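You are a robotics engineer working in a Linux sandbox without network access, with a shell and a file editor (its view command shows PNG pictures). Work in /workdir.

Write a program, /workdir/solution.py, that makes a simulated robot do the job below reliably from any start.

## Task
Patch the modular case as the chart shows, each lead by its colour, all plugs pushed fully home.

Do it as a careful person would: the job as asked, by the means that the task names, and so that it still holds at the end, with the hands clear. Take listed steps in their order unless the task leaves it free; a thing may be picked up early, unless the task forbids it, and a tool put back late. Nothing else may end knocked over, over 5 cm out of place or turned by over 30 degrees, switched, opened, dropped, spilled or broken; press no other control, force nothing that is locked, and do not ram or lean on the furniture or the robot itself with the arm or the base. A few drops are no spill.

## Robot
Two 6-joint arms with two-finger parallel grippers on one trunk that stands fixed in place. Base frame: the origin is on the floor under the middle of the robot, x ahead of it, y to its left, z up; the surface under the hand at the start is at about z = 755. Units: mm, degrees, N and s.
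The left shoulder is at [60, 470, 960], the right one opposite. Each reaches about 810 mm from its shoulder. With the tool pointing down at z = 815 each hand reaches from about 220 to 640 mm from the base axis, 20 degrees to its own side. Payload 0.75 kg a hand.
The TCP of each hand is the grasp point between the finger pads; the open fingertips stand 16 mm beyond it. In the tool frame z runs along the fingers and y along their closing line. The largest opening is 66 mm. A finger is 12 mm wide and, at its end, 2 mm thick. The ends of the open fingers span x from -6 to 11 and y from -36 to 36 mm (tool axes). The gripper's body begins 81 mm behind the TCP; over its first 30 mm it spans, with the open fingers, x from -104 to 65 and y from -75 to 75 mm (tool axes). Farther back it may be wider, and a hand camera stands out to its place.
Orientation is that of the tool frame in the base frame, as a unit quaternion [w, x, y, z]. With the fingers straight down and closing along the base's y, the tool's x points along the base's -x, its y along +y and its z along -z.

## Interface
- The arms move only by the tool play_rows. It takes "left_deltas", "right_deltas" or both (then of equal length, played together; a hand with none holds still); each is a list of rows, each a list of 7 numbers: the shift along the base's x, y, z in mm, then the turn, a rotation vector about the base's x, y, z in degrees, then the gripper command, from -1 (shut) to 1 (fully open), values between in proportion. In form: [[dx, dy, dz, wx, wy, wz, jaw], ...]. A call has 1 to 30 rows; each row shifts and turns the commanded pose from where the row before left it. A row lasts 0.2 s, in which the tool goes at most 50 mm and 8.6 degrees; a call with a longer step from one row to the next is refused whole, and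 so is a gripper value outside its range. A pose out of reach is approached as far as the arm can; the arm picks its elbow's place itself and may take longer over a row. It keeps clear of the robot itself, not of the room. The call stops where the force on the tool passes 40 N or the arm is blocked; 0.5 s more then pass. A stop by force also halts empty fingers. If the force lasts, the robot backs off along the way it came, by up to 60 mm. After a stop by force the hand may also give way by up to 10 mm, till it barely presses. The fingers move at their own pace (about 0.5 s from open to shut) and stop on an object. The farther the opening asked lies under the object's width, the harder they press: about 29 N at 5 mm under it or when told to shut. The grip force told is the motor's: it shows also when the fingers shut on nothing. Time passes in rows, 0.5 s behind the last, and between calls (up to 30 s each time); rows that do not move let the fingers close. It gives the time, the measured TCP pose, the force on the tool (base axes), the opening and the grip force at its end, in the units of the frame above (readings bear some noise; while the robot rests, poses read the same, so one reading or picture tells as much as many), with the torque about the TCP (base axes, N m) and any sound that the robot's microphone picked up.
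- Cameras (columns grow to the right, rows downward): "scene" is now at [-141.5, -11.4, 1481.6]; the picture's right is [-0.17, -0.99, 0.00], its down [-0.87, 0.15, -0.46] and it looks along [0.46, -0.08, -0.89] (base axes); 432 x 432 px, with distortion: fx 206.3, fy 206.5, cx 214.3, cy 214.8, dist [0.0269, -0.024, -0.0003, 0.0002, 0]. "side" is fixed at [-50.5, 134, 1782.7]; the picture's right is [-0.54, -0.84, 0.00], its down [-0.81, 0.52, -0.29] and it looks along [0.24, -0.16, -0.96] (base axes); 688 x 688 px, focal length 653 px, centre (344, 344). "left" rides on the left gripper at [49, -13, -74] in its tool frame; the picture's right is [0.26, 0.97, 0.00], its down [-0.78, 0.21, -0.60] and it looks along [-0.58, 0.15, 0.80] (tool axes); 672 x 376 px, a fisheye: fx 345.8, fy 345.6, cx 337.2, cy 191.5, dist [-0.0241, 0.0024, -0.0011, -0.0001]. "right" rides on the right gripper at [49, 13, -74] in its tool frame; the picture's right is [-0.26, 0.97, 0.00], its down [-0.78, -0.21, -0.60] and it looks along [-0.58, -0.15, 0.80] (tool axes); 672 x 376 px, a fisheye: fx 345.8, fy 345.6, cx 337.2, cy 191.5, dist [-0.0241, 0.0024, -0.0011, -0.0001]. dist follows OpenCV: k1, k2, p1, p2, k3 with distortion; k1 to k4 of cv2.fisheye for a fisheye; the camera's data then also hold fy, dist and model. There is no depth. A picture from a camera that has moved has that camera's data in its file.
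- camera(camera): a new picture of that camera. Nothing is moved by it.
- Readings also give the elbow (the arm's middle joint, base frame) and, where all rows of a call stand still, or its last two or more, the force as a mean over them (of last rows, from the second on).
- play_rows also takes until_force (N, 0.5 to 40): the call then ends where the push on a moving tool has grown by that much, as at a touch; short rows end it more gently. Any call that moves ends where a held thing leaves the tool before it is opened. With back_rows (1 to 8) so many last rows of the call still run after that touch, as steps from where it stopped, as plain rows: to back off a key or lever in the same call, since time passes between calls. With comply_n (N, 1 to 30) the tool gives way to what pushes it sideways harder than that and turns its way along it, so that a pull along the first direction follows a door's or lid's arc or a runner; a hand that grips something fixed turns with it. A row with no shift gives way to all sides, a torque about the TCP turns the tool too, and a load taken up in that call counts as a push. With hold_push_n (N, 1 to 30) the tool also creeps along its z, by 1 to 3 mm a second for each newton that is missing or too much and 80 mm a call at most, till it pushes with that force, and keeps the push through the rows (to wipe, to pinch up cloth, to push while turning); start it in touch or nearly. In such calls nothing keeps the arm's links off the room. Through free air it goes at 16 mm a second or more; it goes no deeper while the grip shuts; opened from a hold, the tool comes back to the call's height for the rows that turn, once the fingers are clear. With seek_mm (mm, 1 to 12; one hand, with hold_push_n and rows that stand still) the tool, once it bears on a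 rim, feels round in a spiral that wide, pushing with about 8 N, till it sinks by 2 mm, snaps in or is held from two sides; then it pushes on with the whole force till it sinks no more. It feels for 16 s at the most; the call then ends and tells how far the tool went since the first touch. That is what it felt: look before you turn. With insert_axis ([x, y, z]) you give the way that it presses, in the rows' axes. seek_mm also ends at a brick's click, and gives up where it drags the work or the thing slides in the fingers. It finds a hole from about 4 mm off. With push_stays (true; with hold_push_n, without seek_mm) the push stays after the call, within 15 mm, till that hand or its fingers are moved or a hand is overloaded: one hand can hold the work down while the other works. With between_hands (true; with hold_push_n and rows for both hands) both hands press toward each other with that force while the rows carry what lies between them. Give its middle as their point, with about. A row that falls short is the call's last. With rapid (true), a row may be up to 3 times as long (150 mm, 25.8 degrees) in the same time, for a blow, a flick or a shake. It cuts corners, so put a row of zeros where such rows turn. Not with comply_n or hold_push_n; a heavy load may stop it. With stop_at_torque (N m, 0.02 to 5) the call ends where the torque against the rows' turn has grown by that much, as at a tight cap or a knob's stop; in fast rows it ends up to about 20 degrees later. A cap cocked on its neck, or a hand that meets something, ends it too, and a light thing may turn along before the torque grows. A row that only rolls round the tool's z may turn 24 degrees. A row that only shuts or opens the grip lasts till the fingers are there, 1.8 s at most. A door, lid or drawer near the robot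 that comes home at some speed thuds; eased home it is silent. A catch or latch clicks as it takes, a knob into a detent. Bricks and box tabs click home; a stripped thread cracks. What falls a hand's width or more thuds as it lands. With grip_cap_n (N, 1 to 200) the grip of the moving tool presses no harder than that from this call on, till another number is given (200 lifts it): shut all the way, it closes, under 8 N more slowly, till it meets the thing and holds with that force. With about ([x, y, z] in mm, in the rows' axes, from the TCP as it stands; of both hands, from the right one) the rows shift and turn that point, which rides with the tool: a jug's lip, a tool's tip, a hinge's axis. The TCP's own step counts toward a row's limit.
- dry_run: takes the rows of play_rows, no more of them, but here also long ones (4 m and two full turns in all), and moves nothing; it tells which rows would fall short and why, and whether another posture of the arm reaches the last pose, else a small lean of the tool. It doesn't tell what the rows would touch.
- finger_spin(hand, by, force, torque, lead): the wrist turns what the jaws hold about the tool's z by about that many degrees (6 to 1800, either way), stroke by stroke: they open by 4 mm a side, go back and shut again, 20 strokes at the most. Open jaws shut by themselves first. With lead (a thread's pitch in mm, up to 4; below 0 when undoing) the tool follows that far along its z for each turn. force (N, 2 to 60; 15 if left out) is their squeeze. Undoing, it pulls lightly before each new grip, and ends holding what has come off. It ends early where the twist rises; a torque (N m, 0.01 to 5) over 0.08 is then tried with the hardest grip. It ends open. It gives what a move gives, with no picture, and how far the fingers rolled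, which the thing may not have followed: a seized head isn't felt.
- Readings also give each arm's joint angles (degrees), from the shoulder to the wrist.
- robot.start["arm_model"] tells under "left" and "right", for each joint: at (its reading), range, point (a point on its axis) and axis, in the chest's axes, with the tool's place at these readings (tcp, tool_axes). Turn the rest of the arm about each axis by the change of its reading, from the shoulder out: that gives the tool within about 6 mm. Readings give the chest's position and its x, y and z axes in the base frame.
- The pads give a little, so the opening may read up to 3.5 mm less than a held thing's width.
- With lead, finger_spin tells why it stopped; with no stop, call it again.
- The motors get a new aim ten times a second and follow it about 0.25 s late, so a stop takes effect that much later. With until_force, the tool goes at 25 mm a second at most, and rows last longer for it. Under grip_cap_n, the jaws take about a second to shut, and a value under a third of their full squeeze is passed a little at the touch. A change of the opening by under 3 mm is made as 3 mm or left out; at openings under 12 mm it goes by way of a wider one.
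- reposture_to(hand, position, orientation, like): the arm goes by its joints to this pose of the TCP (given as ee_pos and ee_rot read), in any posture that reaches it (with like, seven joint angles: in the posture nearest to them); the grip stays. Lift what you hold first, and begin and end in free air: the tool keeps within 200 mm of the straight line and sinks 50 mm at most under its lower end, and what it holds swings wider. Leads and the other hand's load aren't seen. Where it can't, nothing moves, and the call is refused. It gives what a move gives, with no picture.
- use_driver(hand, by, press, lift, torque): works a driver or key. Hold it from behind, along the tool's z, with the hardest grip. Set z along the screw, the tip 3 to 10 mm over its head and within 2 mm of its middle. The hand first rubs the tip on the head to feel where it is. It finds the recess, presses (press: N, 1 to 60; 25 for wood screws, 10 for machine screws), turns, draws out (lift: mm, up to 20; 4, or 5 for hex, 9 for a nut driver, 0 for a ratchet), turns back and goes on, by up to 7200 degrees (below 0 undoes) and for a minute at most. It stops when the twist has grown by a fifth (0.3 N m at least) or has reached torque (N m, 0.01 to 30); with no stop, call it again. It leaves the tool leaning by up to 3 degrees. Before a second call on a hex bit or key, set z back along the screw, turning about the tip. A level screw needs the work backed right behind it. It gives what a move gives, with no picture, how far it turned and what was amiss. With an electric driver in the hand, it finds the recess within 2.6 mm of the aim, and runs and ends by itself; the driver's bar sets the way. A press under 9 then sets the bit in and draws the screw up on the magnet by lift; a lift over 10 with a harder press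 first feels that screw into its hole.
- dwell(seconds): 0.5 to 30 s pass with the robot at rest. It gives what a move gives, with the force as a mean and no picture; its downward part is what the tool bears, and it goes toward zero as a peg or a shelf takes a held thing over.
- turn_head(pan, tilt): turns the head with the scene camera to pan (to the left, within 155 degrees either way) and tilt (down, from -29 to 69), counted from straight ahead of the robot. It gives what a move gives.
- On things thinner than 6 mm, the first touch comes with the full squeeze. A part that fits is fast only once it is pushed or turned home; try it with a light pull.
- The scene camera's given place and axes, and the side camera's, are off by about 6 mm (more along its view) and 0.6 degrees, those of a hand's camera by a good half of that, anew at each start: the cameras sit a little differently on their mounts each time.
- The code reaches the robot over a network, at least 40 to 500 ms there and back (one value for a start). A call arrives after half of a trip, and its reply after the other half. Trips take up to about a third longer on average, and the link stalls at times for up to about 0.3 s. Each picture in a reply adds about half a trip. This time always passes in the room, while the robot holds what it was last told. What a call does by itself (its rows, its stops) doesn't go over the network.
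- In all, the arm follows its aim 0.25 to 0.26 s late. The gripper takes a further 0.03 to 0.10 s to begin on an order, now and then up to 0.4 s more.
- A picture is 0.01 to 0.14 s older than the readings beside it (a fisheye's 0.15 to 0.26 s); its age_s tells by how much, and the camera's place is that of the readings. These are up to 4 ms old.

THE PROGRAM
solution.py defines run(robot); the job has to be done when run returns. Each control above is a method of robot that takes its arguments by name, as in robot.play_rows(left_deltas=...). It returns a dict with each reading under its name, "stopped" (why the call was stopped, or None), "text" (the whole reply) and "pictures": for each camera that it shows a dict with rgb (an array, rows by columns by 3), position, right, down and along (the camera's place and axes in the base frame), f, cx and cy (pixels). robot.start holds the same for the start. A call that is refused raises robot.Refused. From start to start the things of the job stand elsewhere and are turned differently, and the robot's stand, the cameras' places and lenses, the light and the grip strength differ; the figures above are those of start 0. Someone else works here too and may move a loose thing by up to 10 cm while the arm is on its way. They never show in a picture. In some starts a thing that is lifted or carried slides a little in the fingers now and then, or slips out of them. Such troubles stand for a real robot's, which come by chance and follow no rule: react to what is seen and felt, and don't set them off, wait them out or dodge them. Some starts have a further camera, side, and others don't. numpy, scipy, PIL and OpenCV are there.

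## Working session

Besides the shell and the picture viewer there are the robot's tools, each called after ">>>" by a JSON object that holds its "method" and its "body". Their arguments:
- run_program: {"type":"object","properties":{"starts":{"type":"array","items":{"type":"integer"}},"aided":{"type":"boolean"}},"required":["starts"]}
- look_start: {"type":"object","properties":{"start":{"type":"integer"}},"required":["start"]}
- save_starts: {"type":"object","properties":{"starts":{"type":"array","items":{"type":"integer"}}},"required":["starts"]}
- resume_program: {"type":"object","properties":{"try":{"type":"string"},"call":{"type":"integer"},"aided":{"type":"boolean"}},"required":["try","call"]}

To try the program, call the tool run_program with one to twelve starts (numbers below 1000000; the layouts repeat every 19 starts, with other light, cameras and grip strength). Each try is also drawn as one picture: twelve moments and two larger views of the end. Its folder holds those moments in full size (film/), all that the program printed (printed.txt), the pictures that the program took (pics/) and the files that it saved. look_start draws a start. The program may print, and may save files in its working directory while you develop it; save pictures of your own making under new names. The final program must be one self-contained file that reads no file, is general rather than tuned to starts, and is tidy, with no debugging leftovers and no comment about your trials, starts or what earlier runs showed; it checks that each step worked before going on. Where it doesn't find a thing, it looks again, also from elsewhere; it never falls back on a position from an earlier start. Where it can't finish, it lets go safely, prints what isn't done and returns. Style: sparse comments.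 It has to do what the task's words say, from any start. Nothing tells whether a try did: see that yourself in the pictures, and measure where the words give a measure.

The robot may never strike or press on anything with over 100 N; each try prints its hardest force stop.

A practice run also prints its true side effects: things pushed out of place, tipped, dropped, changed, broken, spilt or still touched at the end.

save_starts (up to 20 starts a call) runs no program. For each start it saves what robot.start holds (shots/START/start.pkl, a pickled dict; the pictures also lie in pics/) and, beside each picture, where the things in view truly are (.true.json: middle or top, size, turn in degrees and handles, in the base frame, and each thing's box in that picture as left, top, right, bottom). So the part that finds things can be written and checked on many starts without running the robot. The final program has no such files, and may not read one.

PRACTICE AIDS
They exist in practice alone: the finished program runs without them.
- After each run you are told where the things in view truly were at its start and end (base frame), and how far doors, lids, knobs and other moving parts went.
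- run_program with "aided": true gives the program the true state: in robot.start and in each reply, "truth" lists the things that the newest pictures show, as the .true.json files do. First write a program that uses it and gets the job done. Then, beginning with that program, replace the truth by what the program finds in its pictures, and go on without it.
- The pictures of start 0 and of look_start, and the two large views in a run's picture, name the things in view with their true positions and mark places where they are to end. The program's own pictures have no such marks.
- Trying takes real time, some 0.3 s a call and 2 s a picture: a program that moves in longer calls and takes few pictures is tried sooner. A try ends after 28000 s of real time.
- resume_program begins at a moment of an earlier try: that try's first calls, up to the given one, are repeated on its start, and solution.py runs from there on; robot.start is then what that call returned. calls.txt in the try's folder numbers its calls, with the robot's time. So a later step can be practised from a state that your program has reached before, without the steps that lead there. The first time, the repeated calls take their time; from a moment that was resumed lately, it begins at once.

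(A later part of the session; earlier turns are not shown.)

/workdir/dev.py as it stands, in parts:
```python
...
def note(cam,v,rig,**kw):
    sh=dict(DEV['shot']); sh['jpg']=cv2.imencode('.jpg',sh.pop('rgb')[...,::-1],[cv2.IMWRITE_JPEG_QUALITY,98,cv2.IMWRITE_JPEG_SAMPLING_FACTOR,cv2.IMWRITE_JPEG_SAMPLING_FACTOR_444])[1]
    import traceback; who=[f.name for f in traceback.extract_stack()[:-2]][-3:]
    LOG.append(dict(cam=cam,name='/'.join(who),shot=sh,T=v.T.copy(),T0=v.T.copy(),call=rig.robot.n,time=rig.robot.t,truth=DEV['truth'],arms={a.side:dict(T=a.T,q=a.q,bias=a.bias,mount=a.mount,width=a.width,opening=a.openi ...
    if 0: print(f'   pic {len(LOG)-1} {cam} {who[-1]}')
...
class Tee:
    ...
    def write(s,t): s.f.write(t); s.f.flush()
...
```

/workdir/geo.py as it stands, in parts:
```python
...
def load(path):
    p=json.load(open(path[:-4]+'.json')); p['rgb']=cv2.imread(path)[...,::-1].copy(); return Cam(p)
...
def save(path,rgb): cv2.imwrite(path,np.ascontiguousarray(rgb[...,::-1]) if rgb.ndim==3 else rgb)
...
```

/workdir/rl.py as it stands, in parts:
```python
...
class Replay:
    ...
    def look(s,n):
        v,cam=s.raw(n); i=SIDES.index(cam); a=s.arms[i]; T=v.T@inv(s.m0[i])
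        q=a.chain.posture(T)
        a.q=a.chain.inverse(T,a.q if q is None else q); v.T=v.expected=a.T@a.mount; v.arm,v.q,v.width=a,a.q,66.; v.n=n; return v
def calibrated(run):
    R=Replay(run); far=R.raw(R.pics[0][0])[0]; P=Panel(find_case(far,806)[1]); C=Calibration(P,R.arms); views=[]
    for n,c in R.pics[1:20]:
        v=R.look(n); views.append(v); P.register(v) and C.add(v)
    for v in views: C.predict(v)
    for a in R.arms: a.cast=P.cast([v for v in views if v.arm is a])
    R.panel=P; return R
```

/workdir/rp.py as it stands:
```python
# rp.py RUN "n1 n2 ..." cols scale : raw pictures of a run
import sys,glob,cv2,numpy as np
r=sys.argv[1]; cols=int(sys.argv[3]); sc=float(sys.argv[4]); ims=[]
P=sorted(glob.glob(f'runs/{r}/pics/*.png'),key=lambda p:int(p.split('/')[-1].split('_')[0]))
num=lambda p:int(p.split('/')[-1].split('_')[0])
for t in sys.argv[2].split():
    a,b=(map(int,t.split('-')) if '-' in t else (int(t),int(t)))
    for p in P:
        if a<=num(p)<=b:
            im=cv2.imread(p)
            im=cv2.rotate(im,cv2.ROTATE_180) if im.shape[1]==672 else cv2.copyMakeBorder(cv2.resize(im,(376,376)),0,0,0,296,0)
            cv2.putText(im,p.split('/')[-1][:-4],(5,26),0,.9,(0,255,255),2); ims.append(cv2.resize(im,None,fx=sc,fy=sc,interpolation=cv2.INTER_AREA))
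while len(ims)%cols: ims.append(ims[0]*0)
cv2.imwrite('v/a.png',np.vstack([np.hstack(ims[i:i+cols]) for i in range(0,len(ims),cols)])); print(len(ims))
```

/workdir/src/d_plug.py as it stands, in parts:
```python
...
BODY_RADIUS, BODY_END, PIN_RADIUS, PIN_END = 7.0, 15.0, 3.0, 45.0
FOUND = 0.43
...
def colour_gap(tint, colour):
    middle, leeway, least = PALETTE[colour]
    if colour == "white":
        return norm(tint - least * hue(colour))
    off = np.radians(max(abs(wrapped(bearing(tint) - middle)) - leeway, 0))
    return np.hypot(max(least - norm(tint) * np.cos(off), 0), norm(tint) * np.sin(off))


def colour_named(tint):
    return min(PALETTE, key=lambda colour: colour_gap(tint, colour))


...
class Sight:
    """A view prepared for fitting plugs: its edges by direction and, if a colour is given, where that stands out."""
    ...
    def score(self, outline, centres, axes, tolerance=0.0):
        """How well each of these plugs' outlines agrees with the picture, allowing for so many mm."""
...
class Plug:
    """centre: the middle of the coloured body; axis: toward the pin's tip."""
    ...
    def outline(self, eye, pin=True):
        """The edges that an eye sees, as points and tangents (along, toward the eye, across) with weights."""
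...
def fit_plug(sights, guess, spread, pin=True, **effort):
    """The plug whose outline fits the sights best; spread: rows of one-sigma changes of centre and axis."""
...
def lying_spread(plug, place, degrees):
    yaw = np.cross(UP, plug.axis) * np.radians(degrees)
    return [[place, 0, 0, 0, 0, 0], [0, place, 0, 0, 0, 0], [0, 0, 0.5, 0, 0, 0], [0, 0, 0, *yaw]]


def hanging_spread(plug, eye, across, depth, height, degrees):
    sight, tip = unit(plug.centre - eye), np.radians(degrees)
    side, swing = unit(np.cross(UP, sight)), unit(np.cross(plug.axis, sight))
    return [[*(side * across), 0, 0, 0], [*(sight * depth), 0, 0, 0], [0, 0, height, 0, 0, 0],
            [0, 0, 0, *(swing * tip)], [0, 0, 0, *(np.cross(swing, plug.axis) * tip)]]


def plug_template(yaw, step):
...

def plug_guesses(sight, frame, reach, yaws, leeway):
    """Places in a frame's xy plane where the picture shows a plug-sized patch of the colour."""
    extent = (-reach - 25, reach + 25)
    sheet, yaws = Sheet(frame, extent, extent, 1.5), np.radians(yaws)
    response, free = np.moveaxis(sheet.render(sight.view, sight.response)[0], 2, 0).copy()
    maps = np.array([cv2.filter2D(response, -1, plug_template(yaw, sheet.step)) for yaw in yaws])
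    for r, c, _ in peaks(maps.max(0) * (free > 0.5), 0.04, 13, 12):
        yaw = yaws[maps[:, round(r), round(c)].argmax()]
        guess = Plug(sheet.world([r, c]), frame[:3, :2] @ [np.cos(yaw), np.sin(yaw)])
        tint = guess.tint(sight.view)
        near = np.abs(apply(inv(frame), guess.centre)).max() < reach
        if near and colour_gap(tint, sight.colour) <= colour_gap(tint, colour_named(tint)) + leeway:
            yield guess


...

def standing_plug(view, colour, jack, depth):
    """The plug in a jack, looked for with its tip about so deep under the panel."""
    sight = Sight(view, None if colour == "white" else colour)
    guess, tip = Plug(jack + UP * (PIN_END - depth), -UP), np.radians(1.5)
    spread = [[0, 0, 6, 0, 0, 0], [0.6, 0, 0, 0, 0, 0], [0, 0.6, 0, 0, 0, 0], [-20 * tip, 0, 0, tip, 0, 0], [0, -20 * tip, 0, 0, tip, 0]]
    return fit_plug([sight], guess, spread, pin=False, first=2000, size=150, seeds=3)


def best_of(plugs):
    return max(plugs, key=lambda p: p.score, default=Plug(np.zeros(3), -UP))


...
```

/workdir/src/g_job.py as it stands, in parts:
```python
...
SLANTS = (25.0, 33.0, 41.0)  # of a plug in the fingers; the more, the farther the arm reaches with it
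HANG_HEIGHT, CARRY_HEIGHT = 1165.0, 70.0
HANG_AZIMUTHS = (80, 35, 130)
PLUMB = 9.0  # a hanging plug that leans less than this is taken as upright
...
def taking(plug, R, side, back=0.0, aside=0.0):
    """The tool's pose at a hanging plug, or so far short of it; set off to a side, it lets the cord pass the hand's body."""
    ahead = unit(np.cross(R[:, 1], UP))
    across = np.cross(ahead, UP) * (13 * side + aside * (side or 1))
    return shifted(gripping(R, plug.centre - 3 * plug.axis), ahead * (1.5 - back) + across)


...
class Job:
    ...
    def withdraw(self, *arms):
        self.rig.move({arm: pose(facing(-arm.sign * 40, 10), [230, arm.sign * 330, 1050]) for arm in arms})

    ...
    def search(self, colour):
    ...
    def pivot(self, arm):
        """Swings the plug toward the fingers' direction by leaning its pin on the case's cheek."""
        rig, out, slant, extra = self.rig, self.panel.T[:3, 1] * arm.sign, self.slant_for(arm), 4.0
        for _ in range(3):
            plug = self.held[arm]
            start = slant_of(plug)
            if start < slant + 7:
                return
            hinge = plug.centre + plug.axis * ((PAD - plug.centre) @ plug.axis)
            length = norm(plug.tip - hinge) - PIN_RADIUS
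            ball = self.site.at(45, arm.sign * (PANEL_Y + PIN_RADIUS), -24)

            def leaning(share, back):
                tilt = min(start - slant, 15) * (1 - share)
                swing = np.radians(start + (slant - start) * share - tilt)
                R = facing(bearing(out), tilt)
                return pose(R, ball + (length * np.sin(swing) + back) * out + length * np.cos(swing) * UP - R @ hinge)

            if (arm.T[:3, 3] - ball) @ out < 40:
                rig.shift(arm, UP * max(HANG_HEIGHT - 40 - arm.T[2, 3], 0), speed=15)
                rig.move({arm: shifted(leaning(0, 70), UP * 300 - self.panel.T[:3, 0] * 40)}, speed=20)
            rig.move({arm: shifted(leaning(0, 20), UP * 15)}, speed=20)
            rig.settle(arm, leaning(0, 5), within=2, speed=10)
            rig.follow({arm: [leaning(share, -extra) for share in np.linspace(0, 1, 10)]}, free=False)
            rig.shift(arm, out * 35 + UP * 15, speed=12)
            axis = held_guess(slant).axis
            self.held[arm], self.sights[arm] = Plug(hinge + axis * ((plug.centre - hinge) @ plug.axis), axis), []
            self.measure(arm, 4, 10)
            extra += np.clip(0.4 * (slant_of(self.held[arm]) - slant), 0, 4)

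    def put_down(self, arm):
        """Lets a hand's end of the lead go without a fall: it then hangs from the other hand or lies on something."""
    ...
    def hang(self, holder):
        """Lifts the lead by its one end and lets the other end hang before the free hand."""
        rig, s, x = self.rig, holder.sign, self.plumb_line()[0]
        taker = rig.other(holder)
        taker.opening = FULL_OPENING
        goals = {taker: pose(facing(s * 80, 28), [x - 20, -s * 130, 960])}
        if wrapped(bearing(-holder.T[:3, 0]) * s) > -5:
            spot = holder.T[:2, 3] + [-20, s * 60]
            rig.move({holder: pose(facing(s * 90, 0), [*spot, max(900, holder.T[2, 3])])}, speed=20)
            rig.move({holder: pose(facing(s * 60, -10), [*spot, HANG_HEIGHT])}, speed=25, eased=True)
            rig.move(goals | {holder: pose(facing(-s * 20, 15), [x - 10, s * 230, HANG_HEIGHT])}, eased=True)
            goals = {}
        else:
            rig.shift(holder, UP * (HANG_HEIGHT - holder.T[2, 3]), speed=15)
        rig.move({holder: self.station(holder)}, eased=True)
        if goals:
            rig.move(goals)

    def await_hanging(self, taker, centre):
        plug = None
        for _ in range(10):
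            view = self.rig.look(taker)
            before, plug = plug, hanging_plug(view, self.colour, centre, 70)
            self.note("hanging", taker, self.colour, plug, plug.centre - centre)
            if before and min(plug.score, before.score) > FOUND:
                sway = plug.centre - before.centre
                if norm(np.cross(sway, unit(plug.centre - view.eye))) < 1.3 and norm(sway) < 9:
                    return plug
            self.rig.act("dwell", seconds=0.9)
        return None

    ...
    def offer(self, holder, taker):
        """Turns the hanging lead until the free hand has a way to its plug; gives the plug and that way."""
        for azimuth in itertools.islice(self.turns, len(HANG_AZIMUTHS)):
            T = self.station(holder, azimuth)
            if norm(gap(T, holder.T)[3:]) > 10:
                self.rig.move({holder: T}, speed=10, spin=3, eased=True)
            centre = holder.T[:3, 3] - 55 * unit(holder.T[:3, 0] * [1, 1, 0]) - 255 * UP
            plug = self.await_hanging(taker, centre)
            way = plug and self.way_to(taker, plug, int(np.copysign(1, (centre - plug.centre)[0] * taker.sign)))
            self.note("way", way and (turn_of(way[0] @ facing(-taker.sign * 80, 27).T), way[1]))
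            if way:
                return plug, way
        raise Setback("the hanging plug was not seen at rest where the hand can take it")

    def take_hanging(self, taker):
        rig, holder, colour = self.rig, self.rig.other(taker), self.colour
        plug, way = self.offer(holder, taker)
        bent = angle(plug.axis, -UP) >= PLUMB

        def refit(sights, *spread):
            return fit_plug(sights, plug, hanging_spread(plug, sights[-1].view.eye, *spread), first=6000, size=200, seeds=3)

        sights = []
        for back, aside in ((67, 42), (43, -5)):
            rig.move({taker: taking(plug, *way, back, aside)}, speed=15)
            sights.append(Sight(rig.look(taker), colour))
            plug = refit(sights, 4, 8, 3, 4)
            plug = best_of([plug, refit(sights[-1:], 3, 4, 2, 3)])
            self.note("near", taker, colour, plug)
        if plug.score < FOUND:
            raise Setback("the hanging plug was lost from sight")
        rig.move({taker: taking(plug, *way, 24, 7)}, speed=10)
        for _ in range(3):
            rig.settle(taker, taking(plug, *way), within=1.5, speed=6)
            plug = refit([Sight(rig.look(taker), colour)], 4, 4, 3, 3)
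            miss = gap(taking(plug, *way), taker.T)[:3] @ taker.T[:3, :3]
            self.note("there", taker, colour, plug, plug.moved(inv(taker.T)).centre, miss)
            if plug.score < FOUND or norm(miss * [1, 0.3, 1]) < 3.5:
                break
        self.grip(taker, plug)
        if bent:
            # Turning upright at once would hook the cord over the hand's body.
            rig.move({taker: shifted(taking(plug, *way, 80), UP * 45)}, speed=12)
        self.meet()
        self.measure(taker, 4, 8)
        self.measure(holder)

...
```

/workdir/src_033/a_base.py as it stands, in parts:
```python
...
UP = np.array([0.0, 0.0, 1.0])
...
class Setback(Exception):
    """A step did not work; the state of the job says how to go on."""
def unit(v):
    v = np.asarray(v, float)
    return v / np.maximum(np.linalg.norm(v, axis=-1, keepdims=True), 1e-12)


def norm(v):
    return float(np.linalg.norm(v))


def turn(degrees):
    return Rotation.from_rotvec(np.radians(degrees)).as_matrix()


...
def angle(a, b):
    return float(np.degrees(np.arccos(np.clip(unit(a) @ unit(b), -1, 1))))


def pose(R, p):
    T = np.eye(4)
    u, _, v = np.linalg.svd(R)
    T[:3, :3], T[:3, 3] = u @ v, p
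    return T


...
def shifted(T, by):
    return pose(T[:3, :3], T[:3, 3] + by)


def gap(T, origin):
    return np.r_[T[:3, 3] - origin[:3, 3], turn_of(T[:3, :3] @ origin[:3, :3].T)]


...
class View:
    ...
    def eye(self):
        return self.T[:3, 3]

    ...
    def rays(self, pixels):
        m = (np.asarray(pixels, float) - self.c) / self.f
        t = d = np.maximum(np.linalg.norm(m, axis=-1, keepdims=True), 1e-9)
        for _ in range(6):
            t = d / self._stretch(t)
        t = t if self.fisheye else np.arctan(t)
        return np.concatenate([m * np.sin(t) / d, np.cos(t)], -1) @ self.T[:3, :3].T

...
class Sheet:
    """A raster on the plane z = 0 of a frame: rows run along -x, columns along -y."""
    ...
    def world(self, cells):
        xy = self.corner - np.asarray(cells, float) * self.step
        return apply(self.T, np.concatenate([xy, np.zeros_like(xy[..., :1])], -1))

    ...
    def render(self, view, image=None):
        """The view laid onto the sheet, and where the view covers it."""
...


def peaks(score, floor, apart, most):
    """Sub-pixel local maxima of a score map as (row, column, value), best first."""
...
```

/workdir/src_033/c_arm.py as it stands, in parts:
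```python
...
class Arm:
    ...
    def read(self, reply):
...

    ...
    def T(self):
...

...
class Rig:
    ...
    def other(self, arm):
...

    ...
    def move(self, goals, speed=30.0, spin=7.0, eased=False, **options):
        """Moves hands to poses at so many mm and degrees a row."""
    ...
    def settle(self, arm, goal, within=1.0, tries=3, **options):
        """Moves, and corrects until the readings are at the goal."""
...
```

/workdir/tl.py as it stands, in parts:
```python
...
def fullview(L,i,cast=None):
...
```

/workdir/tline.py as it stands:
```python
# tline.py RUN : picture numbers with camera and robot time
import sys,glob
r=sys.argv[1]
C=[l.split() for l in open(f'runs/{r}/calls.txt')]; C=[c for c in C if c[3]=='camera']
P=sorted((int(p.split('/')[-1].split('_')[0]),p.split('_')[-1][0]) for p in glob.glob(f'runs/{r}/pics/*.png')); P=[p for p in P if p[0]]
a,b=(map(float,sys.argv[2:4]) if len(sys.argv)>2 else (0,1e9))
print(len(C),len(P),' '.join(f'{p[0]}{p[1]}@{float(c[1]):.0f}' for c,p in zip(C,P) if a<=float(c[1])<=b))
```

View /workdir/v/a.png

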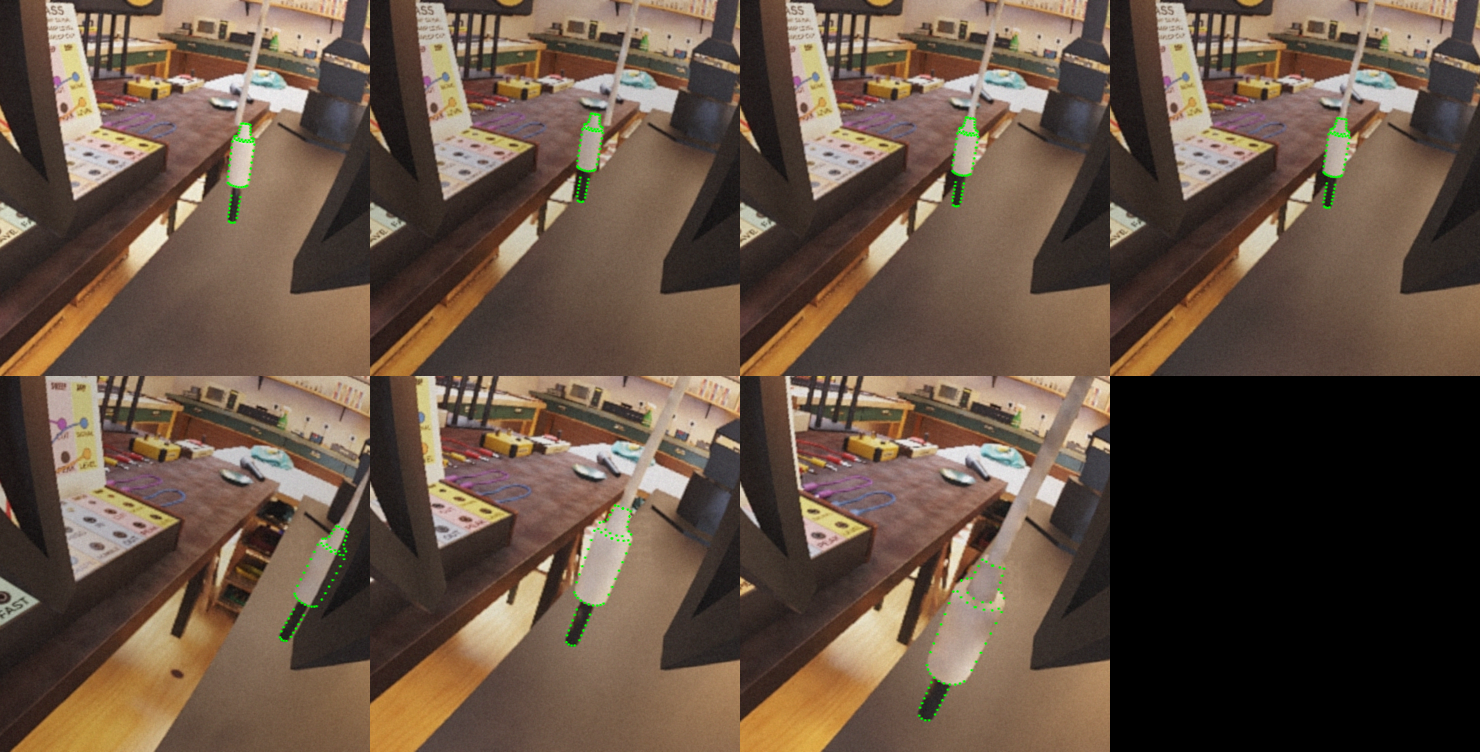

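```bash
cd /workdir && grep -c "missed the plug" runs/02[2-6]*/out.txt runs/025*/printed.txt runs/033*/printed.txt | grep -v ":0"; cat > t65.py <<'EOF'
import re,glob,numpy as np
np.set_printoptions(precision=1,suppress=True,linewidth=200)
rows=[]
for f in sorted(glob.glob('runs/02[2-9]*/out.txt')):
    L=open(f).read().split('\n')
    for i,l in enumerate(L):
        if ' there ' in l and ' there ' not in L[i+1]:
            g=re.findall(r'\[([-\d. ]+)\]',l); c=np.array(g[-2].split(),float) if len(g)>2 else None
            nxt=next(x for x in L[i+1:] if not x.startswith('   >>'))
            m=re.search(r'held (.) ([\d.]+) n1 slant ([\d.-]+) c=\[([^\]]+)\].* w=([\d.]+)',nxt)
            if m: rows.append(np.r_[c,float(m[3]),np.array(m[4].split(),float),float(m[5]),m[1]=='l'])
            else: print(f,l[:200],'\n    ',nxt[:100])
A=np.array(rows); print(len(A))
a=np.radians(A[:,3]); 
off=lambda x,z,a:(x)*np.cos(a)-(z-12)*np.sin(a); along=lambda x,z,a:x*np.sin(a)+(z-12)*np.cos(a)
B=np.c_[off(A[:,0],A[:,2],a),off(A[:,4],A[:,6],a),along(A[:,0],A[:,2],a),along(A[:,4],A[:,6],a),A[:,3],A[:,7]]
print('off before, off after, along before, along after, slant, width\n',np.percentile(B,[0,2,10,50,90,98,100],axis=0).T)
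print(B[np.argsort(B[:,0])][:12]); print(B[np.argsort(B[:,5])][:8]); print(np.corrcoef(B.T).round(2).tolist())
EOF
python3 t65.py
```

```text
runs/022_start48/out.txt:1
runs/022_start7/out.txt:1
runs/024_start22/out.txt:1
runs/033_start2091/printed.txt:1
runs/033_start2093/printed.txt:1
runs/022_start48/out.txt #839 t=1078 p174 there [0.63 c=[130.9   0.5 901.6] ax=[0.01, 0.07, -1.0]] | T z=892 err=[ 0.  -0.8 -0.4] tilt 3.9/3 [  1.9 -12.4  16.7] [-1.4 -0.4  0.9] 
     orange lead: the fingers missed the plug
runs/022_start7/out.txt #115 t=174 p31 there [0.66 c=[146.   10.2 907.4] ax=[-0.01, 0.07, -1.0]] | T z=898 err=[-3.1 -3.  -0.6] tilt 4.2/3 [ 1.  12.8 15.5] [-2.3  0.7 -0.3] 
     red lead: the fingers missed the plug
runs/024_start22/out.txt #1016 t=1228 p224 there [0.67 c=[130.6   8.7 923.5] ax=[0.01, 0.07, -1.0]] | T z=913 err=[-0.3 -1.6  0.6] tilt 4.0/3 [  2.2 -11.6  16.9] [-1.   0.3  1.1] 
     orange lead: the fingers missed the plug
runs/026_start28/out.txt #562 t=792 p135 there [0.63 c=[144.9   5.9 891.4] ax=[0.02, 0.08, -1.0]] | T z=881 err=[ 6.1 -3.4  0.4] tilt 4.6/4 [  5.1 -10.1  18.3] [1.7 2.4 2.4] 
     green lead: the robot stopped in row 14 (right hand): the force on the tool passed its limit at 40 N
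runs/026_start29/out.txt #221 t=305 p49 there [0.63 c=[123.1  18.5 895.6] ax=[0.23, 0.09, -0.97]] | T z=888 err=[ 0.4 -0.6 -2.1] tilt 14.2/14 [  4.3 -11.5  14. ] [ 0.   0.6 -1.9] 
     red lead: the robot stopped in row 14 (right hand): the force on the tool passed its limit at 40 N (
runs/026_start29/out.txt #254 t=353 p57 there [0.67 c=[167.  -21.7 915. ] ax=[-0.27, 0.29, -0.92]] | T z=905 err=[1.3 1.2 0.8] tilt 23.1/23 [ 2.1 -0.7 12.6] [-0.5 -0.9 -1.4] 
     red lead: the robot stopped in row 15 (left hand): the force on the tool passed its limit at 40 N (t
runs/026_start29/out.txt #287 t=402 p65 there [0.68 c=[108.6  17.3 907.5] ax=[0.27, -0.03, -0.96]] | T z=900 err=[ 0.3 -0.  -2.2] tilt 15.7/15 [  5.  -11.7  17. ] [0.2 0.2 0.5] 
     red lead: the robot stopped in row 14 (right hand): the force on the tool passed its limit at 40 N (
runs/028_start22/out.txt #213 t=280 p13 there [0.26 c=[101.2  20.8 921.7] ax=[0.18, 0.1, -0.98]] | T z=900 err=[-12.1 -34.2  12. ] tilt 11.8/12 [-4.  -1.2  6.7] [-7.3 11.7 -9.2] 
     green lead: the fingers missed the plug
runs/028_start22/out.txt #258 t=350 p25 there [0.21 c=[112.2  24.  894.2] ax=[0.16, 0.12, -0.98]] | T z=884 err=[ -6.1 -26.8   0.4] tilt 11.8/13 [-5.8 -5.7 19.7] [-8.9  7.   3.6] 
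     green lead: the fingers missed the plug
runs/028_start22/out.txt #285 t=384 p32 there [0.21 c=[107.9  20.4 913.1] ax=[0.21, 0.15, -0.97]] | T z=899 err=[-11.  -33.1   4.4] tilt 14.7/12 [ 0.3 -3.2 10.7] [-2.7  9.7 -5.3] 
     green lead: the fingers missed the plug
runs/028_start22/out.txt #311 t=416 p39 there [0.22 c=[117.4  23.5 906.3] ax=[0.22, 0.09, -0.97]] | T z=894 err=[ -4.4 -27.6   2.6] tilt 13.7/12 [-2.  -9.  17.1] [-5.2  4.   1.2] 
     green lead: the fingers missed the plug
runs/028_start22/out.txt #349 t=459 p48 there [0.63 c=[131.1  15.2 902.5] ax=[0.13, 0.18, -0.97]] | T z=891 err=[ 2.4 -1.   1.8] tilt 12.9/12 [  2.3 -17.   17.1] [-2.  -5.1  0.9] 
     green lead: the fingers missed the plug
runs/029_start29/out.txt #230 t=325 p11 there [0.66 c=[122.9  13.1 887.5] ax=[0.23, 0.06, -0.97]] | T z=880 err=[ 0.2 -0.2 -2.3] tilt 13.9/13 [  5.1 -12.   15.2] [ 0.6  0.  -1. ] 
     red lead: the robot stopped in row 14 (right hand): the force on the tool passed its limit at 40 N (
154
off before, off after, along before, along after, slant, width
 [[-1.4 -0.7  0.4  2.   3.4  4.2  4.4]
 [-3.4 -3.2 -1.9  0.7  2.8  4.6  6.7]
 [ 0.7  1.7  3.1  4.7  6.1  6.8  7.1]
 [-0.9  0.2  0.8  2.6  5.1  6.8  8.1]
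 [16.9 22.7 23.1 24.6 26.9 41.  43.9]
 [12.2 12.2 12.4 12.6 12.7 12.8 12.8]]
[[-1.4 -2.4  6.3  5.9 25.6 12.3]
 [-1.  -3.4  5.6  5.5 26.5 12.5]
 [-0.9 -2.2  1.8  1.8 26.3 12.4]
 [-0.7 -2.3  4.9  1.9 23.8 12.6]
 [-0.4 -2.2  5.1  4.4 26.4 12.5]
 [-0.3 -2.2  4.7  4.2 24.3 12.2]
 [-0.2 -1.   5.8  2.6 22.8 12.7]
 [ 0.  -2.5  4.5  2.9 24.8 12.6]
 [ 0.1 -3.4  4.2  2.3 23.4 12.4]
 [ 0.1  0.2  5.1  2.5 25.3 12.8]
 [ 0.1 -3.   4.8  3.4 25.6 12.5]
 [ 0.2 -2.9  5.   3.6 24.3 12.6]]
[[ 0.6 -0.9  4.4  0.3 23.1 12.2]
 [ 1.3 -0.9  5.6  2.9 22.7 12.2]
 [ 0.4 -2.8  4.8  5.4 26.9 12.2]
 [ 0.2 -3.4  4.1  1.5 23.  12.2]
 [-0.3 -2.2  4.7  4.2 24.3 12.2]
 [ 1.3 -0.7  4.7  1.9 23.3 12.3]
 [ 2.9  1.9  3.3  2.2 24.2 12.3]
 [ 4.1  6.7  6.3  3.8 41.4 12.3]]
[[1.0, 0.7, -0.12, -0.1, 0.09, 0.21], [0.7, 1.0, -0.18, -0.14, 0.33, 0.16], [-0.12, -0.18, 1.0, 0.56, 0.04, -0.01], [-0.1, -0.14, 0.56, 1.0, -0.04, -0.01], [0.09, 0.33, 0.04, -0.04, 1.0, -0.01], [0.21, 0.16, -0.01, -0.01, -0.01, 1.0]]
```

```bash
cd /workdir && python3 - <<'EOF'
p='src/d_plug.py'; s=open(p).read()
a=s.index('def plug_guesses'); b=s.index('def standing_plug')
s=s[:a]+'''def lying_guesses(sight, centre, reach, leeway):
    """Places level with a point where the picture shows a plug-sized patch of the colour."""
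    extent = (-reach - 25, reach + 25)
    sheet, yaws = Sheet(pose(np.eye(3), centre), extent, extent, 1.5), np.radians(range(0, 360, 12))
    response, free = np.moveaxis(sheet.render(sight.view, sight.response)[0], 2, 0).copy()
    maps = np.array([cv2.filter2D(response, -1, plug_template(yaw, sheet.step)) for yaw in yaws])
    for r, c, _ in peaks(maps.max(0) * (free > 0.5), 0.04, 13, 12):
        yaw = yaws[maps[:, round(r), round(c)].argmax()]
        guess = Plug(sheet.world([r, c]), [np.cos(yaw), np.sin(yaw), 0])
        tint = guess.tint(sight.view)
        near = np.abs(guess.centre - centre).max() < reach
        if near and colour_gap(tint, sight.colour) <= colour_gap(tint, colour_named(tint)) + leeway:
            yield guess


def lying_plugs(view, colour, level, centre, reach, leeway=0.0):
    """Plugs of a colour that lie on a level surface near a place, best first."""
    sight, plugs = Sight(view, colour), []
    for guess in lying_guesses(sight, [*centre[:2], level + BODY_RADIUS], reach, leeway):
        ways = [Plug(guess.centre, way * guess.axis) for way in (1, -1)]
        plugs.append(best_of(fit_plug([sight], p, lying_spread(p, 2.5, 7), first=800, size=100, seeds=2, rounds=7) for p in ways))
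    plugs = sorted((p for p in plugs if p.score > FOUND), key=lambda p: -p.score)
    return [p for i, p in enumerate(plugs) if all(norm(p.centre - other.centre) > 12 for other in plugs[:i])]


def hanging_plug(view, colour, centre):
    """The plug at the end of a hanging lead: plumb, or held aslant by a kink in the cord."""
    sight, toward = Sight(view, colour), unit((view.eye - centre) * [1, 1, 0])
    side = np.cross(toward, UP)
    sheet = Sheet(pose(np.array([UP, side, toward]).T, centre), (-30, 40), (-65, 65), 1.5)
    places = sheet.world(np.indices(sheet.shape).reshape(2, -1).T)

    def likeliest(leans, *spread):
        guesses = []
        for axis in unit(np.array(leans) @ [side, toward] - UP):
            scores = sight.score(Plug(centre, axis).outline(view.eye), places, np.tile(axis, (len(places), 1)), 1.0)
            guesses += [Plug(sheet.world([r, c]), axis, score) for r, c, score in peaks(scores.reshape(sheet.shape), 0, 7, 4)]
        guesses = sorted(guesses, key=lambda guess: -guess.score)[:4]
        return best_of(fit_plug([sight], p, hanging_spread(p, view.eye, *spread), first=3000, size=170, seeds=3) for p in guesses)

    plumb = likeliest([(0, 0)], 1.5, 10, 2, 3.5)
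    aslant = likeliest(list(itertools.product((-1, -0.6, -0.27, 0, 0.27, 0.6, 1), (-0.7, 0, 0.7))), 2, 14, 3, 10)
    return aslant if aslant.score > plumb.score + 0.04 else plumb


'''+s[b:]
open(p,'w').write(s)
EOF
cat > t66.py <<'EOF'
exec(open('rl.py').read())
from multiprocessing import Pool
cv2.setNumThreads(1)
D=pickle.load(open('hang.pkl','rb')); gain=float(sys.argv[1]); only=sys.argv[2:] 
def expose(rgb,g):
    x=(rgb/255.)**2.2*g; return (np.clip(x,0,1)**(1/2.2)*255).astype(np.uint8)
items=[]
for d in D:
    if only and d['e']['colour'] not in only: continue
    v=fullview([d['e']],0); v.rgb=expose(v.rgb,gain); items.append((f"{d['run']} {d['i']} {d['src']}",v,d['e']['colour'],d['centre']+[0,-17*v.arm.sign,4],Plug(*d['true'])))
R=calibrated('033_start2093'); c=np.array([min(145,R.panel.T[0,3]-165),4-17,HANG_HEIGHT-251])
for n in (273,276): v=R.look(n); r=v.rays([672-403,376-176]); items.append((f'2093 {n}',v,'white',c,Plug(v.eye+r*(c[1]-v.eye[1])/r[1],-UP)))
def one(k):
    name,v,col,c,true=items[k]; t=time.time(); p=hanging_plug(v,col,c); t=time.time()-t; e=p.centre-true.centre; r=unit(true.centre-v.eye)
    return [p.score,norm(np.cross(e,r)),e@r,angle(p.axis,true.axis),angle(true.axis,-UP),angle(p.axis,-UP),t]
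with Pool(2) as P: A=np.array(P.map(one,range(len(items))))
for it,a in zip(items,A):
    if a[0]<0.5 or a[1]>7 or abs(a[2])>15 or a[3]>12: print(it[0],it[2],a)
print(np.percentile(A,[0,2,10,50,90,98,100],axis=0).T); print('plumb fit tilt',np.sort(A[A[:,4]<6,5])[-10:], A[-2:])
EOF
time python3 t66.py 1
```

```text
023_start20 24 pos red [ 0.64 20.22 18.65  7.6   0.    7.6   1.36]
023_start20 50 pos white [0.58 7.   0.23 1.27 0.   1.27 1.36]
023_start20 81 pos green [ 0.6   7.31 -0.22  4.2   0.    4.2   1.29]
023_start20 153 pos orange [ 0.6   7.76 -1.27  4.25  0.    4.25  1.3 ]
023_start23 72 pos green [0.59 7.13 1.81 4.07 0.   4.07 1.26]
023_start36 138 pos blue [ 0.65  3.91 15.26  1.11  0.    1.11  1.12]
026_start1003 65 pos blue [ 0.51  4.97  9.33 53.56  0.   53.56  1.27]
026_start21 37 pos red [ 0.52  6.21 25.55 42.21  0.   42.21  1.22]
026_start21 44 pos red [ 0.57  5.4   5.32 44.43  0.   44.43  1.32]
026_start21 123 pos green [ 0.54  2.53 -0.74 15.8   0.   15.8   1.36]
026_start22 92 pos orange [ 0.6   5.2   2.22 42.92  0.   42.92  1.21]
026_start22 130 pos red [ 0.64  3.94 -4.86 39.69  0.   39.69  1.22]
026_start24 40 pos white [ 0.56  4.91 -6.07 38.33  0.   38.33  1.2 ]
026_start24 52 pos white [ 0.57  7.75  1.24 35.35  0.   35.35  1.22]
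026_start24 79 pos blue [ 0.68  0.89 16.37  0.47  0.    0.47  1.21]
026_start24 114 pos orange [ 0.66  2.93  5.71 31.1   0.   31.1   1.16]
026_start24 127 pos orange [ 0.66  2.45  6.61 31.41  0.   31.41  1.17]
026_start29 46 pos red [ 0.63  3.22  9.16 13.23  0.   13.23  1.25]
026_start29 53 pos red [ 0.59  3.43  1.44 27.29  0.   27.29  1.26]
026_start29 61 pos red [ 0.68  3.37  3.1  14.54  0.   14.54  1.26]
029_start29 8 pos red [ 0.63  3.28 10.1  12.57  0.   12.57  1.26]
029_start29 17 pos red [ 0.56  6.29 11.06 28.92  0.   28.92  1.19]
031_start29 7 pos red [ 0.62  3.51  7.05 12.81  0.   12.81  1.16]
032_start29 7 pos red [ 0.65  5.45  7.65 12.08  0.   12.08  1.16]
2093 276 white [ 0.48  1.25 -9.31  1.57  0.    1.57  1.18]
[[  0.48   0.52   0.56   0.6    0.65   0.68   0.68]
 [  0.02   0.04   0.29   2.65   5.49   7.45  20.22]
 [-10.16  -7.75  -5.15   1.45   9.26  15.62  25.55]
 [  0.03   0.27   0.77   3.51  13.06  42.44  53.56]
 [  0.     0.     0.     0.     1.36   3.73   4.17]
 [  0.47   0.64   1.54   3.56  13.06  42.44  53.56]
 [  1.12   1.13   1.17   1.24   1.31   1.36   1.38]]
plumb fit tilt [28.92 31.1  31.41 35.35 38.33 39.69 42.21 42.92 44.43 53.56] [[  0.5    3.49 -10.16   0.78   0.     0.78   1.17]
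 [  0.48   1.25  -9.31   1.57   0.     1.57   1.18]]
real	1m28.489s
user	2m46.661s
sys	0m1.773s
```

```bash
cd /workdir && cat > t67.py <<'EOF'
exec(open('t66.py').read().split('def one')[0])
_b=best_of
def one(k):
    global best_of
    name,v,col,c,true=items[k]; allp=[]
    def best_of(ps): ps=list(ps); allp.append(ps); return _b(ps)
    hanging_plug(v,'white',c); r=unit(true.centre-v.eye)
    d=lambda p:abs(unit(np.cross(r,UP))@(p.centre-true.centre))
    return [col=='white',max([p.score for p in allp[0] if d(p)<12],default=0),max([p.score for p in allp[0] if d(p)>16],default=0),max([p.score for p in allp[1] if d(p)>20],default=0),v.arm.sign]
with Pool(2) as P: A=np.array(P.map(one,range(len(items))))
W=A[A[:,0]>0]; print(W[np.argsort(W[:,1])][:,1:4].T)
for s in (1,-1): print(np.percentile(A[A[:,4]==s][:,2:4],[50,90,98,100],axis=0).T)
EOF
time python3 t67.py 1; python3 t66.py 3 white orange;  python3 t66.py .35 white
```

```text
[[0.35 0.41 0.48 0.5  0.53 0.55 0.56 0.56 0.57 0.58 0.58 0.58 0.59 0.59 0.59 0.6  0.6  0.61 0.61 0.63 0.65 0.65]
 [0.47 0.37 0.42 0.42 0.37 0.32 0.33 0.4  0.5  0.38 0.38 0.4  0.34 0.36 0.4  0.49 0.32 0.36 0.33 0.43 0.33 0.38]
 [0.   0.43 0.42 0.43 0.43 0.44 0.   0.   0.51 0.44 0.47 0.49 0.49 0.49 0.47 0.5  0.44 0.51 0.41 0.   0.   0.4 ]]
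[[0.38 0.46 0.51 0.51]
 [0.46 0.51 0.52 0.53]]
[[0.37 0.42 0.45 0.48]
 [0.37 0.43 0.47 0.49]]
022_start27 50 pos white [  0.49   2.12 -12.97   6.55   0.     6.55   1.38]
023_start20 153 pos orange [ 0.61  7.53 -4.63  5.47  0.    5.47  1.23]
023_start36 62 pos white [  0.45   3.81 -10.03   6.26   0.     6.26   1.2 ]
026_start22 92 pos orange [ 0.59  5.77 13.96 41.83  0.   41.83  1.2 ]
026_start24 40 pos white [ 0.56  4.9  -8.35 38.73  0.   38.73  1.18]
026_start24 52 pos white [ 0.52  7.66 -0.52 35.07  0.   35.07  1.18]
026_start24 114 pos orange [ 0.66  3.    7.02 30.92  0.   30.92  1.04]
026_start24 127 pos orange [ 0.66  2.86 16.23 29.27  0.   29.27  1.07]
2093 276 white [ 0.47  1.3  -8.77  0.8   0.    0.8   1.17]
[[  0.45   0.47   0.51   0.57   0.64   0.66   0.66]
 [  0.75   0.79   1.22   2.93   5.54   7.55   7.66]
 [-13.38 -13.02  -9.73  -3.96   8.04  14.28  16.23]
 [  0.76   0.8    1.77   4.7   23.47  39.17  41.83]
 [  0.     0.     0.     0.     0.     0.     0.  ]
 [  0.76   0.8    1.77   4.7   23.47  39.17  41.83]
 [  1.04   1.07   1.14   1.25   1.31   1.34   1.38]]
plumb fit tilt [ 6.45  6.55  6.78  7.01  9.93 29.27 30.92 35.07 38.73 41.83] [[ 0.5   3.51 -9.03  0.76  0.    0.76  1.25]
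 [ 0.47  1.3  -8.77  0.8   0.    0.8   1.17]]
026_start24 40 pos white [ 0.55  4.98 -5.9  38.13  0.   38.13  1.18]
026_start24 52 pos white [ 0.56  7.74  1.12 35.38  0.   35.38  1.19]
2093 276 white [ 0.47  1.42 -9.21  0.78  0.    0.78  1.15]
[[ 0.47  0.49  0.53  0.58  0.62  0.64  0.65]
 [ 0.8   0.96  1.42  2.7   5.29  7.41  7.74]
 [-9.21 -9.12 -7.78 -3.79  0.83  1.25  1.34]
 [ 0.66  0.71  0.85  3.32  6.11 36.98 38.13]
 [ 0.    0.    0.    0.    0.    0.    0.  ]
 [ 0.66  0.71  0.85  3.32  6.11 36.98 38.13]
 [ 1.06  1.07  1.07  1.15  1.24  1.26  1.27]]
plumb fit tilt [ 3.75  3.84  3.93  3.94  4.33  4.96  5.    6.23 35.38 38.13] [[ 0.5   3.52 -9.    0.78  0.    0.78  1.17]
 [ 0.47  1.42 -9.21  0.78  0.    0.78  1.15]]
real	1m27.281s
user	2m44.786s
sys	0m1.780s
```

```bash
cd /workdir && cat > t68.py <<'EOF'
exec(open('t66.py').read().split('def one')[0])
_b=best_of
def cord(sight,p):
    best=0
    pts=np.array([[t,0,s*2.0] for t in range(-6,-31,-4) for s in (-1,1)],float); out=(pts,np.tile([1.,0,0],(len(pts),1)),np.full(len(pts),1/len(pts)))
    side=unit(np.cross(UP,p.centre-sight.view.eye)); L=np.linspace(-.35,.35,15)[:,None]
    return sight.score(out,np.tile(p.centre-25*p.axis,(15,1)),unit(unit(p.axis-UP)+L*side),0).max()
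def one(k):
    global best_of
    name,v,col,c,true=items[k]; allp=[]
    def best_of(ps): ps=list(ps); allp.append(ps); return _b(ps)
    hanging_plug(v,'white',c); r=unit(true.centre-v.eye); s=Sight(v,'white')
    d=lambda p:abs(unit(np.cross(r,UP))@(p.centre-true.centre))
    rows=[[k,1,p.score,cord(s,p),*(p.centre-c),angle(p.axis,-UP)] for p in [_b(q for ps in allp for q in ps if d(q)<12)] if col=='white']
    return rows+[[k,0,p.score,cord(s,p),*(p.centre-c),angle(p.axis,-UP)] for ps in allp for p in ps if d(p)>20]
with Pool(2) as P: A=np.array(sum(P.map(one,range(len(items))),[]))
np.save('t68.npy',A); print(A[A[:,1]==1]); F=A[A[:,1]==0]; print(F[np.argsort(-F[:,2])][:25])
EOF
time python3 t68.py 1
```

```text
[[  1.     1.     0.6    0.44   5.7    5.2    0.77   4.94]
 [  7.     1.     0.66   0.41 -19.38  12.88   2.65   3.66]
 [ 13.     1.     0.58   0.34   6.95   3.36   5.11   3.07]
 [ 19.     1.     0.56   0.42   2.73  10.59   1.62   4.37]
 [ 25.     1.     0.6    0.4  -15.5    7.36   5.67   4.8 ]
 [ 32.     1.     0.58   0.33 -20.11   4.34   5.45   3.06]
 [ 38.     1.     0.61   0.47   1.02   5.81   0.1    2.66]
 [ 44.     1.     0.59   0.48   9.12   7.6    4.97   3.4 ]
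 [ 50.     1.     0.57   0.48 -15.91   6.74   5.65   1.14]
 [ 56.     1.     0.65   0.44   7.61   8.39   3.11   4.12]
 [ 62.     1.     0.59   0.37   5.59   6.23   2.55   3.84]
 [ 69.     1.     0.54   0.32   9.18   6.36   5.27   5.08]
 [ 75.     1.     0.57   0.41   7.34   6.93   6.85   7.02]
 [ 81.     1.     0.59   0.43   6.38   3.02   5.3    4.01]
 [ 87.     1.     0.6    0.48   8.03   7.48   7.83   7.28]
 [ 96.     1.     0.64   0.37 -20.82   7.66   3.     4.54]
 [ 98.     1.     0.61   0.54 -15.42   7.11   5.87   3.89]
 [103.     1.     0.56   0.42 -14.75   8.09   6.3    5.25]
 [110.     1.     0.56   0.47  14.72 -11.77  16.67  38.33]
 [111.     1.     0.57   0.27   7.31   0.02  14.22  35.35]
 [133.     1.     0.51   0.29 -18.13   7.77  -8.23   0.76]
 [134.     1.     0.48   0.42 -17.83   7.93 -10.84   1.57]]
[[ 28.     0.     0.53   0.19  49.15  -4.53 -22.59  34.34]
 [ 47.     0.     0.52   0.34  32.5   45.15  15.61  47.86]
 [ 41.     0.     0.51   0.26  59.65  10.46  11.3   40.81]
 [ 27.     0.     0.51   0.18  48.    -1.22 -22.98  34.05]
 [ 41.     0.     0.51   0.21 -27.63 -43.63  33.09   3.35]
 [ 50.     0.     0.51   0.19  45.38   3.24 -17.03  13.02]
 [ 52.     0.     0.51   0.13  62.26 -36.59 -44.87  30.97]
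 [ 38.     0.     0.51   0.28  62.51  18.09   8.12  44.03]
 [130.     0.     0.51   0.21 -30.91 -37.53  33.13   3.02]
 [ 90.     0.     0.51   0.27  54.95  30.15  -5.15  46.92]
 [ 50.     0.     0.5    0.2   47.11  -0.56 -19.28  10.99]
 [ 50.     0.     0.5    0.2   47.72  -1.62 -20.04  10.77]
 [ 25.     0.     0.5    0.17  46.65  -4.66 -23.58  33.7 ]
 [118.     0.     0.5    0.18  49.73  -4.41 -31.83  11.29]
 [ 50.     0.     0.5    0.18  54.46 -17.19 -30.14  28.9 ]
 [ 84.     0.     0.5    0.27  66.15  12.36   7.54  43.27]
 [ 84.     0.     0.5    0.27  66.15  12.2    7.51  43.12]
 [ 44.     0.     0.49   0.48  37.33  30.88  10.01  46.67]
 [ 95.     0.     0.49   0.11  24.24  -7.26 -15.72  65.28]
 [121.     0.     0.49   0.21 -24.72 -41.88  34.4    2.73]
 [ 62.     0.     0.49   0.15  61.09  -0.94 -14.59  48.08]
 [ 87.     0.     0.49   0.33  53.98 -23.82  -4.57  54.55]
 [ 25.     0.     0.49   0.17  46.76  -4.93 -22.71  11.42]
 [ 52.     0.     0.49   0.16  47.15   2.27 -21.73  34.42]
 [118.     0.     0.49   0.23  33.66   5.17  35.7   24.8 ]]
real	1m39.197s
user	3m5.994s
sys	0m1.974s
```

```bash
cd /workdir && python3 - <<'EOF'
p='src/d_plug.py'; s=open(p).read()
a=s.index('    def likeliest(leans'); b=s.index('    plumb = likeliest')
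s=s[:a]+'''    def doubt(places):
        return (np.linalg.norm(places - centre, axis=-1) / 180) ** 2

    def likeliest(leans, *spread):
        guesses = []
        for axis in unit(np.array(leans) @ [side, toward] - UP):
            scores = sight.score(Plug(centre, axis).outline(view.eye), places, np.tile(axis, (len(places), 1)), 1.0)
            found = peaks((scores - doubt(places)).reshape(sheet.shape), 0, 7, 4)
            guesses += [Plug(sheet.world([r, c]), axis, score) for r, c, score in found]
        plugs = [fit_plug([sight], guess, hanging_spread(guess, view.eye, *spread), first=3000, size=170, seeds=3)
                 for guess in sorted(guesses, key=lambda guess: -guess.score)[:4]]
        return best_of(Plug(plug.centre, plug.axis, plug.score - doubt(plug.centre)) for plug in plugs)

'''+s[b:]
open(p,'w').write(s)

p='src/g_job.py'; s=open(p).read()
s=s.replace("ahead * (1.5 - back) + across","ahead * (2.7 - back) + across")
s=s.replace("[x - 20, -s * 130, 960]","[x + 5, -s * 130, 960]")
s=s.replace("hanging_plug(view, self.colour, centre, 70)","hanging_plug(view, self.colour, centre)")
s=s.replace("HANG_AZIMUTHS = (80, 35, 130)","HANG_AZIMUTHS = (80, 80, 35, 130)")
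s=s.replace("centre = holder.T[:3, 3] - 55 * unit(holder.T[:3, 0] * [1, 1, 0]) - 255 * UP","centre = holder.T[:3, 3] - 40 * unit(holder.T[:3, 0] * [1, 1, 0]) - 250 * UP")
s=s.replace('''        plug = None
        for _ in range(10):
            view = self.rig.look(taker)
            before, plug = plug, hanging_plug(view, self.colour, centre)
            self.note("hanging", taker, self.colour, plug, plug.centre - centre)
''','''        plug = None
        for _ in range(10):
            view = self.rig.look(taker)
            before, plug = plug, hanging_plug(view, self.colour, centre)
            self.note("hanging", taker, self.colour, plug, plug.centre - centre)
            if before and max(plug.score, before.score) < FOUND:
                break
''')
s=s.replace('''        raise Setback("the hanging plug was not seen at rest where the hand can take it")''','''        self.withdraw(taker)
        self.put_down(holder)
        raise Setback("the hanging plug was not seen at rest where the hand can take it")''')
s=s.replace("        bent = angle(plug.axis, -UP) >= PLUMB\n","")
s=s.replace('''        if bent:
            # Turning upright at once would hook the cord over the hand's body.
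            rig.move({taker: shifted(taking(plug, *way, 80), UP * 45)}, speed=12)
''','''        # Lowering the other end at once could hook the cord over this hand's body.
        rig.move({taker: shifted(taking(plug, *way, 80), UP * 45)}, speed=12)
''')
s=s.replace('''        for _ in range(3):
            rig.settle(taker, taking(plug, *way), within=1.5, speed=6)''','''        for _ in range(4):
            rig.settle(taker, taking(plug, *way), within=1.5, speed=6)''')
s=s.replace('''            miss = gap(taking(plug, *way), taker.T)[:3] @ taker.T[:3, :3]
''','''            miss = gap(taking(plug, *way), taker.T)[:3] @ taker.T[:3, :3] @ turn([0, SLANTS[0], 0])
''')
s=s.replace("norm(miss * [1, 0.3, 1]) < 3.5","np.all(np.abs(miss) < [1.8, 8, 3.5])")
open(p,'w').write(s)
EOF
python3 t66.py 1 | tail -12; cat runs/033_start2098/printed.txt;  python3 tline.py 033_start2098 900 2000
```

```text
032_start29 7 pos red [ 0.62  5.4   6.69 12.14  0.   12.14  1.45]
2093 273 white [ 0.49  3.5  -9.69  0.72  0.    0.72  1.18]
2093 276 white [  0.46   1.26 -10.18   1.84   0.     1.84   1.17]
[[  0.46   0.49   0.54   0.59   0.64   0.66   0.67]
 [  0.03   0.07   0.28   2.61   5.49   7.46  20.2 ]
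 [-10.18  -9.81  -5.54   0.5    7.73  15.48  23.2 ]
 [  0.1    0.44   0.59   3.45  12.88  41.76  47.82]
 [  0.     0.     0.     0.     1.36   3.73   4.17]
 [  0.53   0.59   1.68   3.59  12.88  41.76  47.82]
 [  1.02   1.03   1.06   1.24   1.32   1.41   1.46]]
plumb fit tilt [27.4  31.14 31.6  35.34 38.3  39.2  41.14 43.07 44.44 47.82] [[  0.49   3.5   -9.69   0.72   0.     0.72   1.18]
 [  0.46   1.26 -10.18   1.84   0.     1.84   1.17]]
white lead: the pin did not go into its jack
Patched and seen to be home: green, purple, white, orange, blue, red.
173 173 824r@912 833r@923 848r@939 855l@950 858l@953 866l@961 872l@969 879r@984 881r@987 883r@990 886r@994 889r@998 893r@1002 897r@1009 898l@1009 908l@1016 911l@1019 914l@1022 923l@1030 932l@1040 948l@1058 955r@1068 958r@1071 961r@1074 972r@1084 983r@1097 988l@1105 991l@1109 996r@1119 999r@1123 1002r@1127
```

```bash
cd /workdir && python3 rp.py 033_start2098 "898-932 988-1002" 3 0.9
```

```text
12
```

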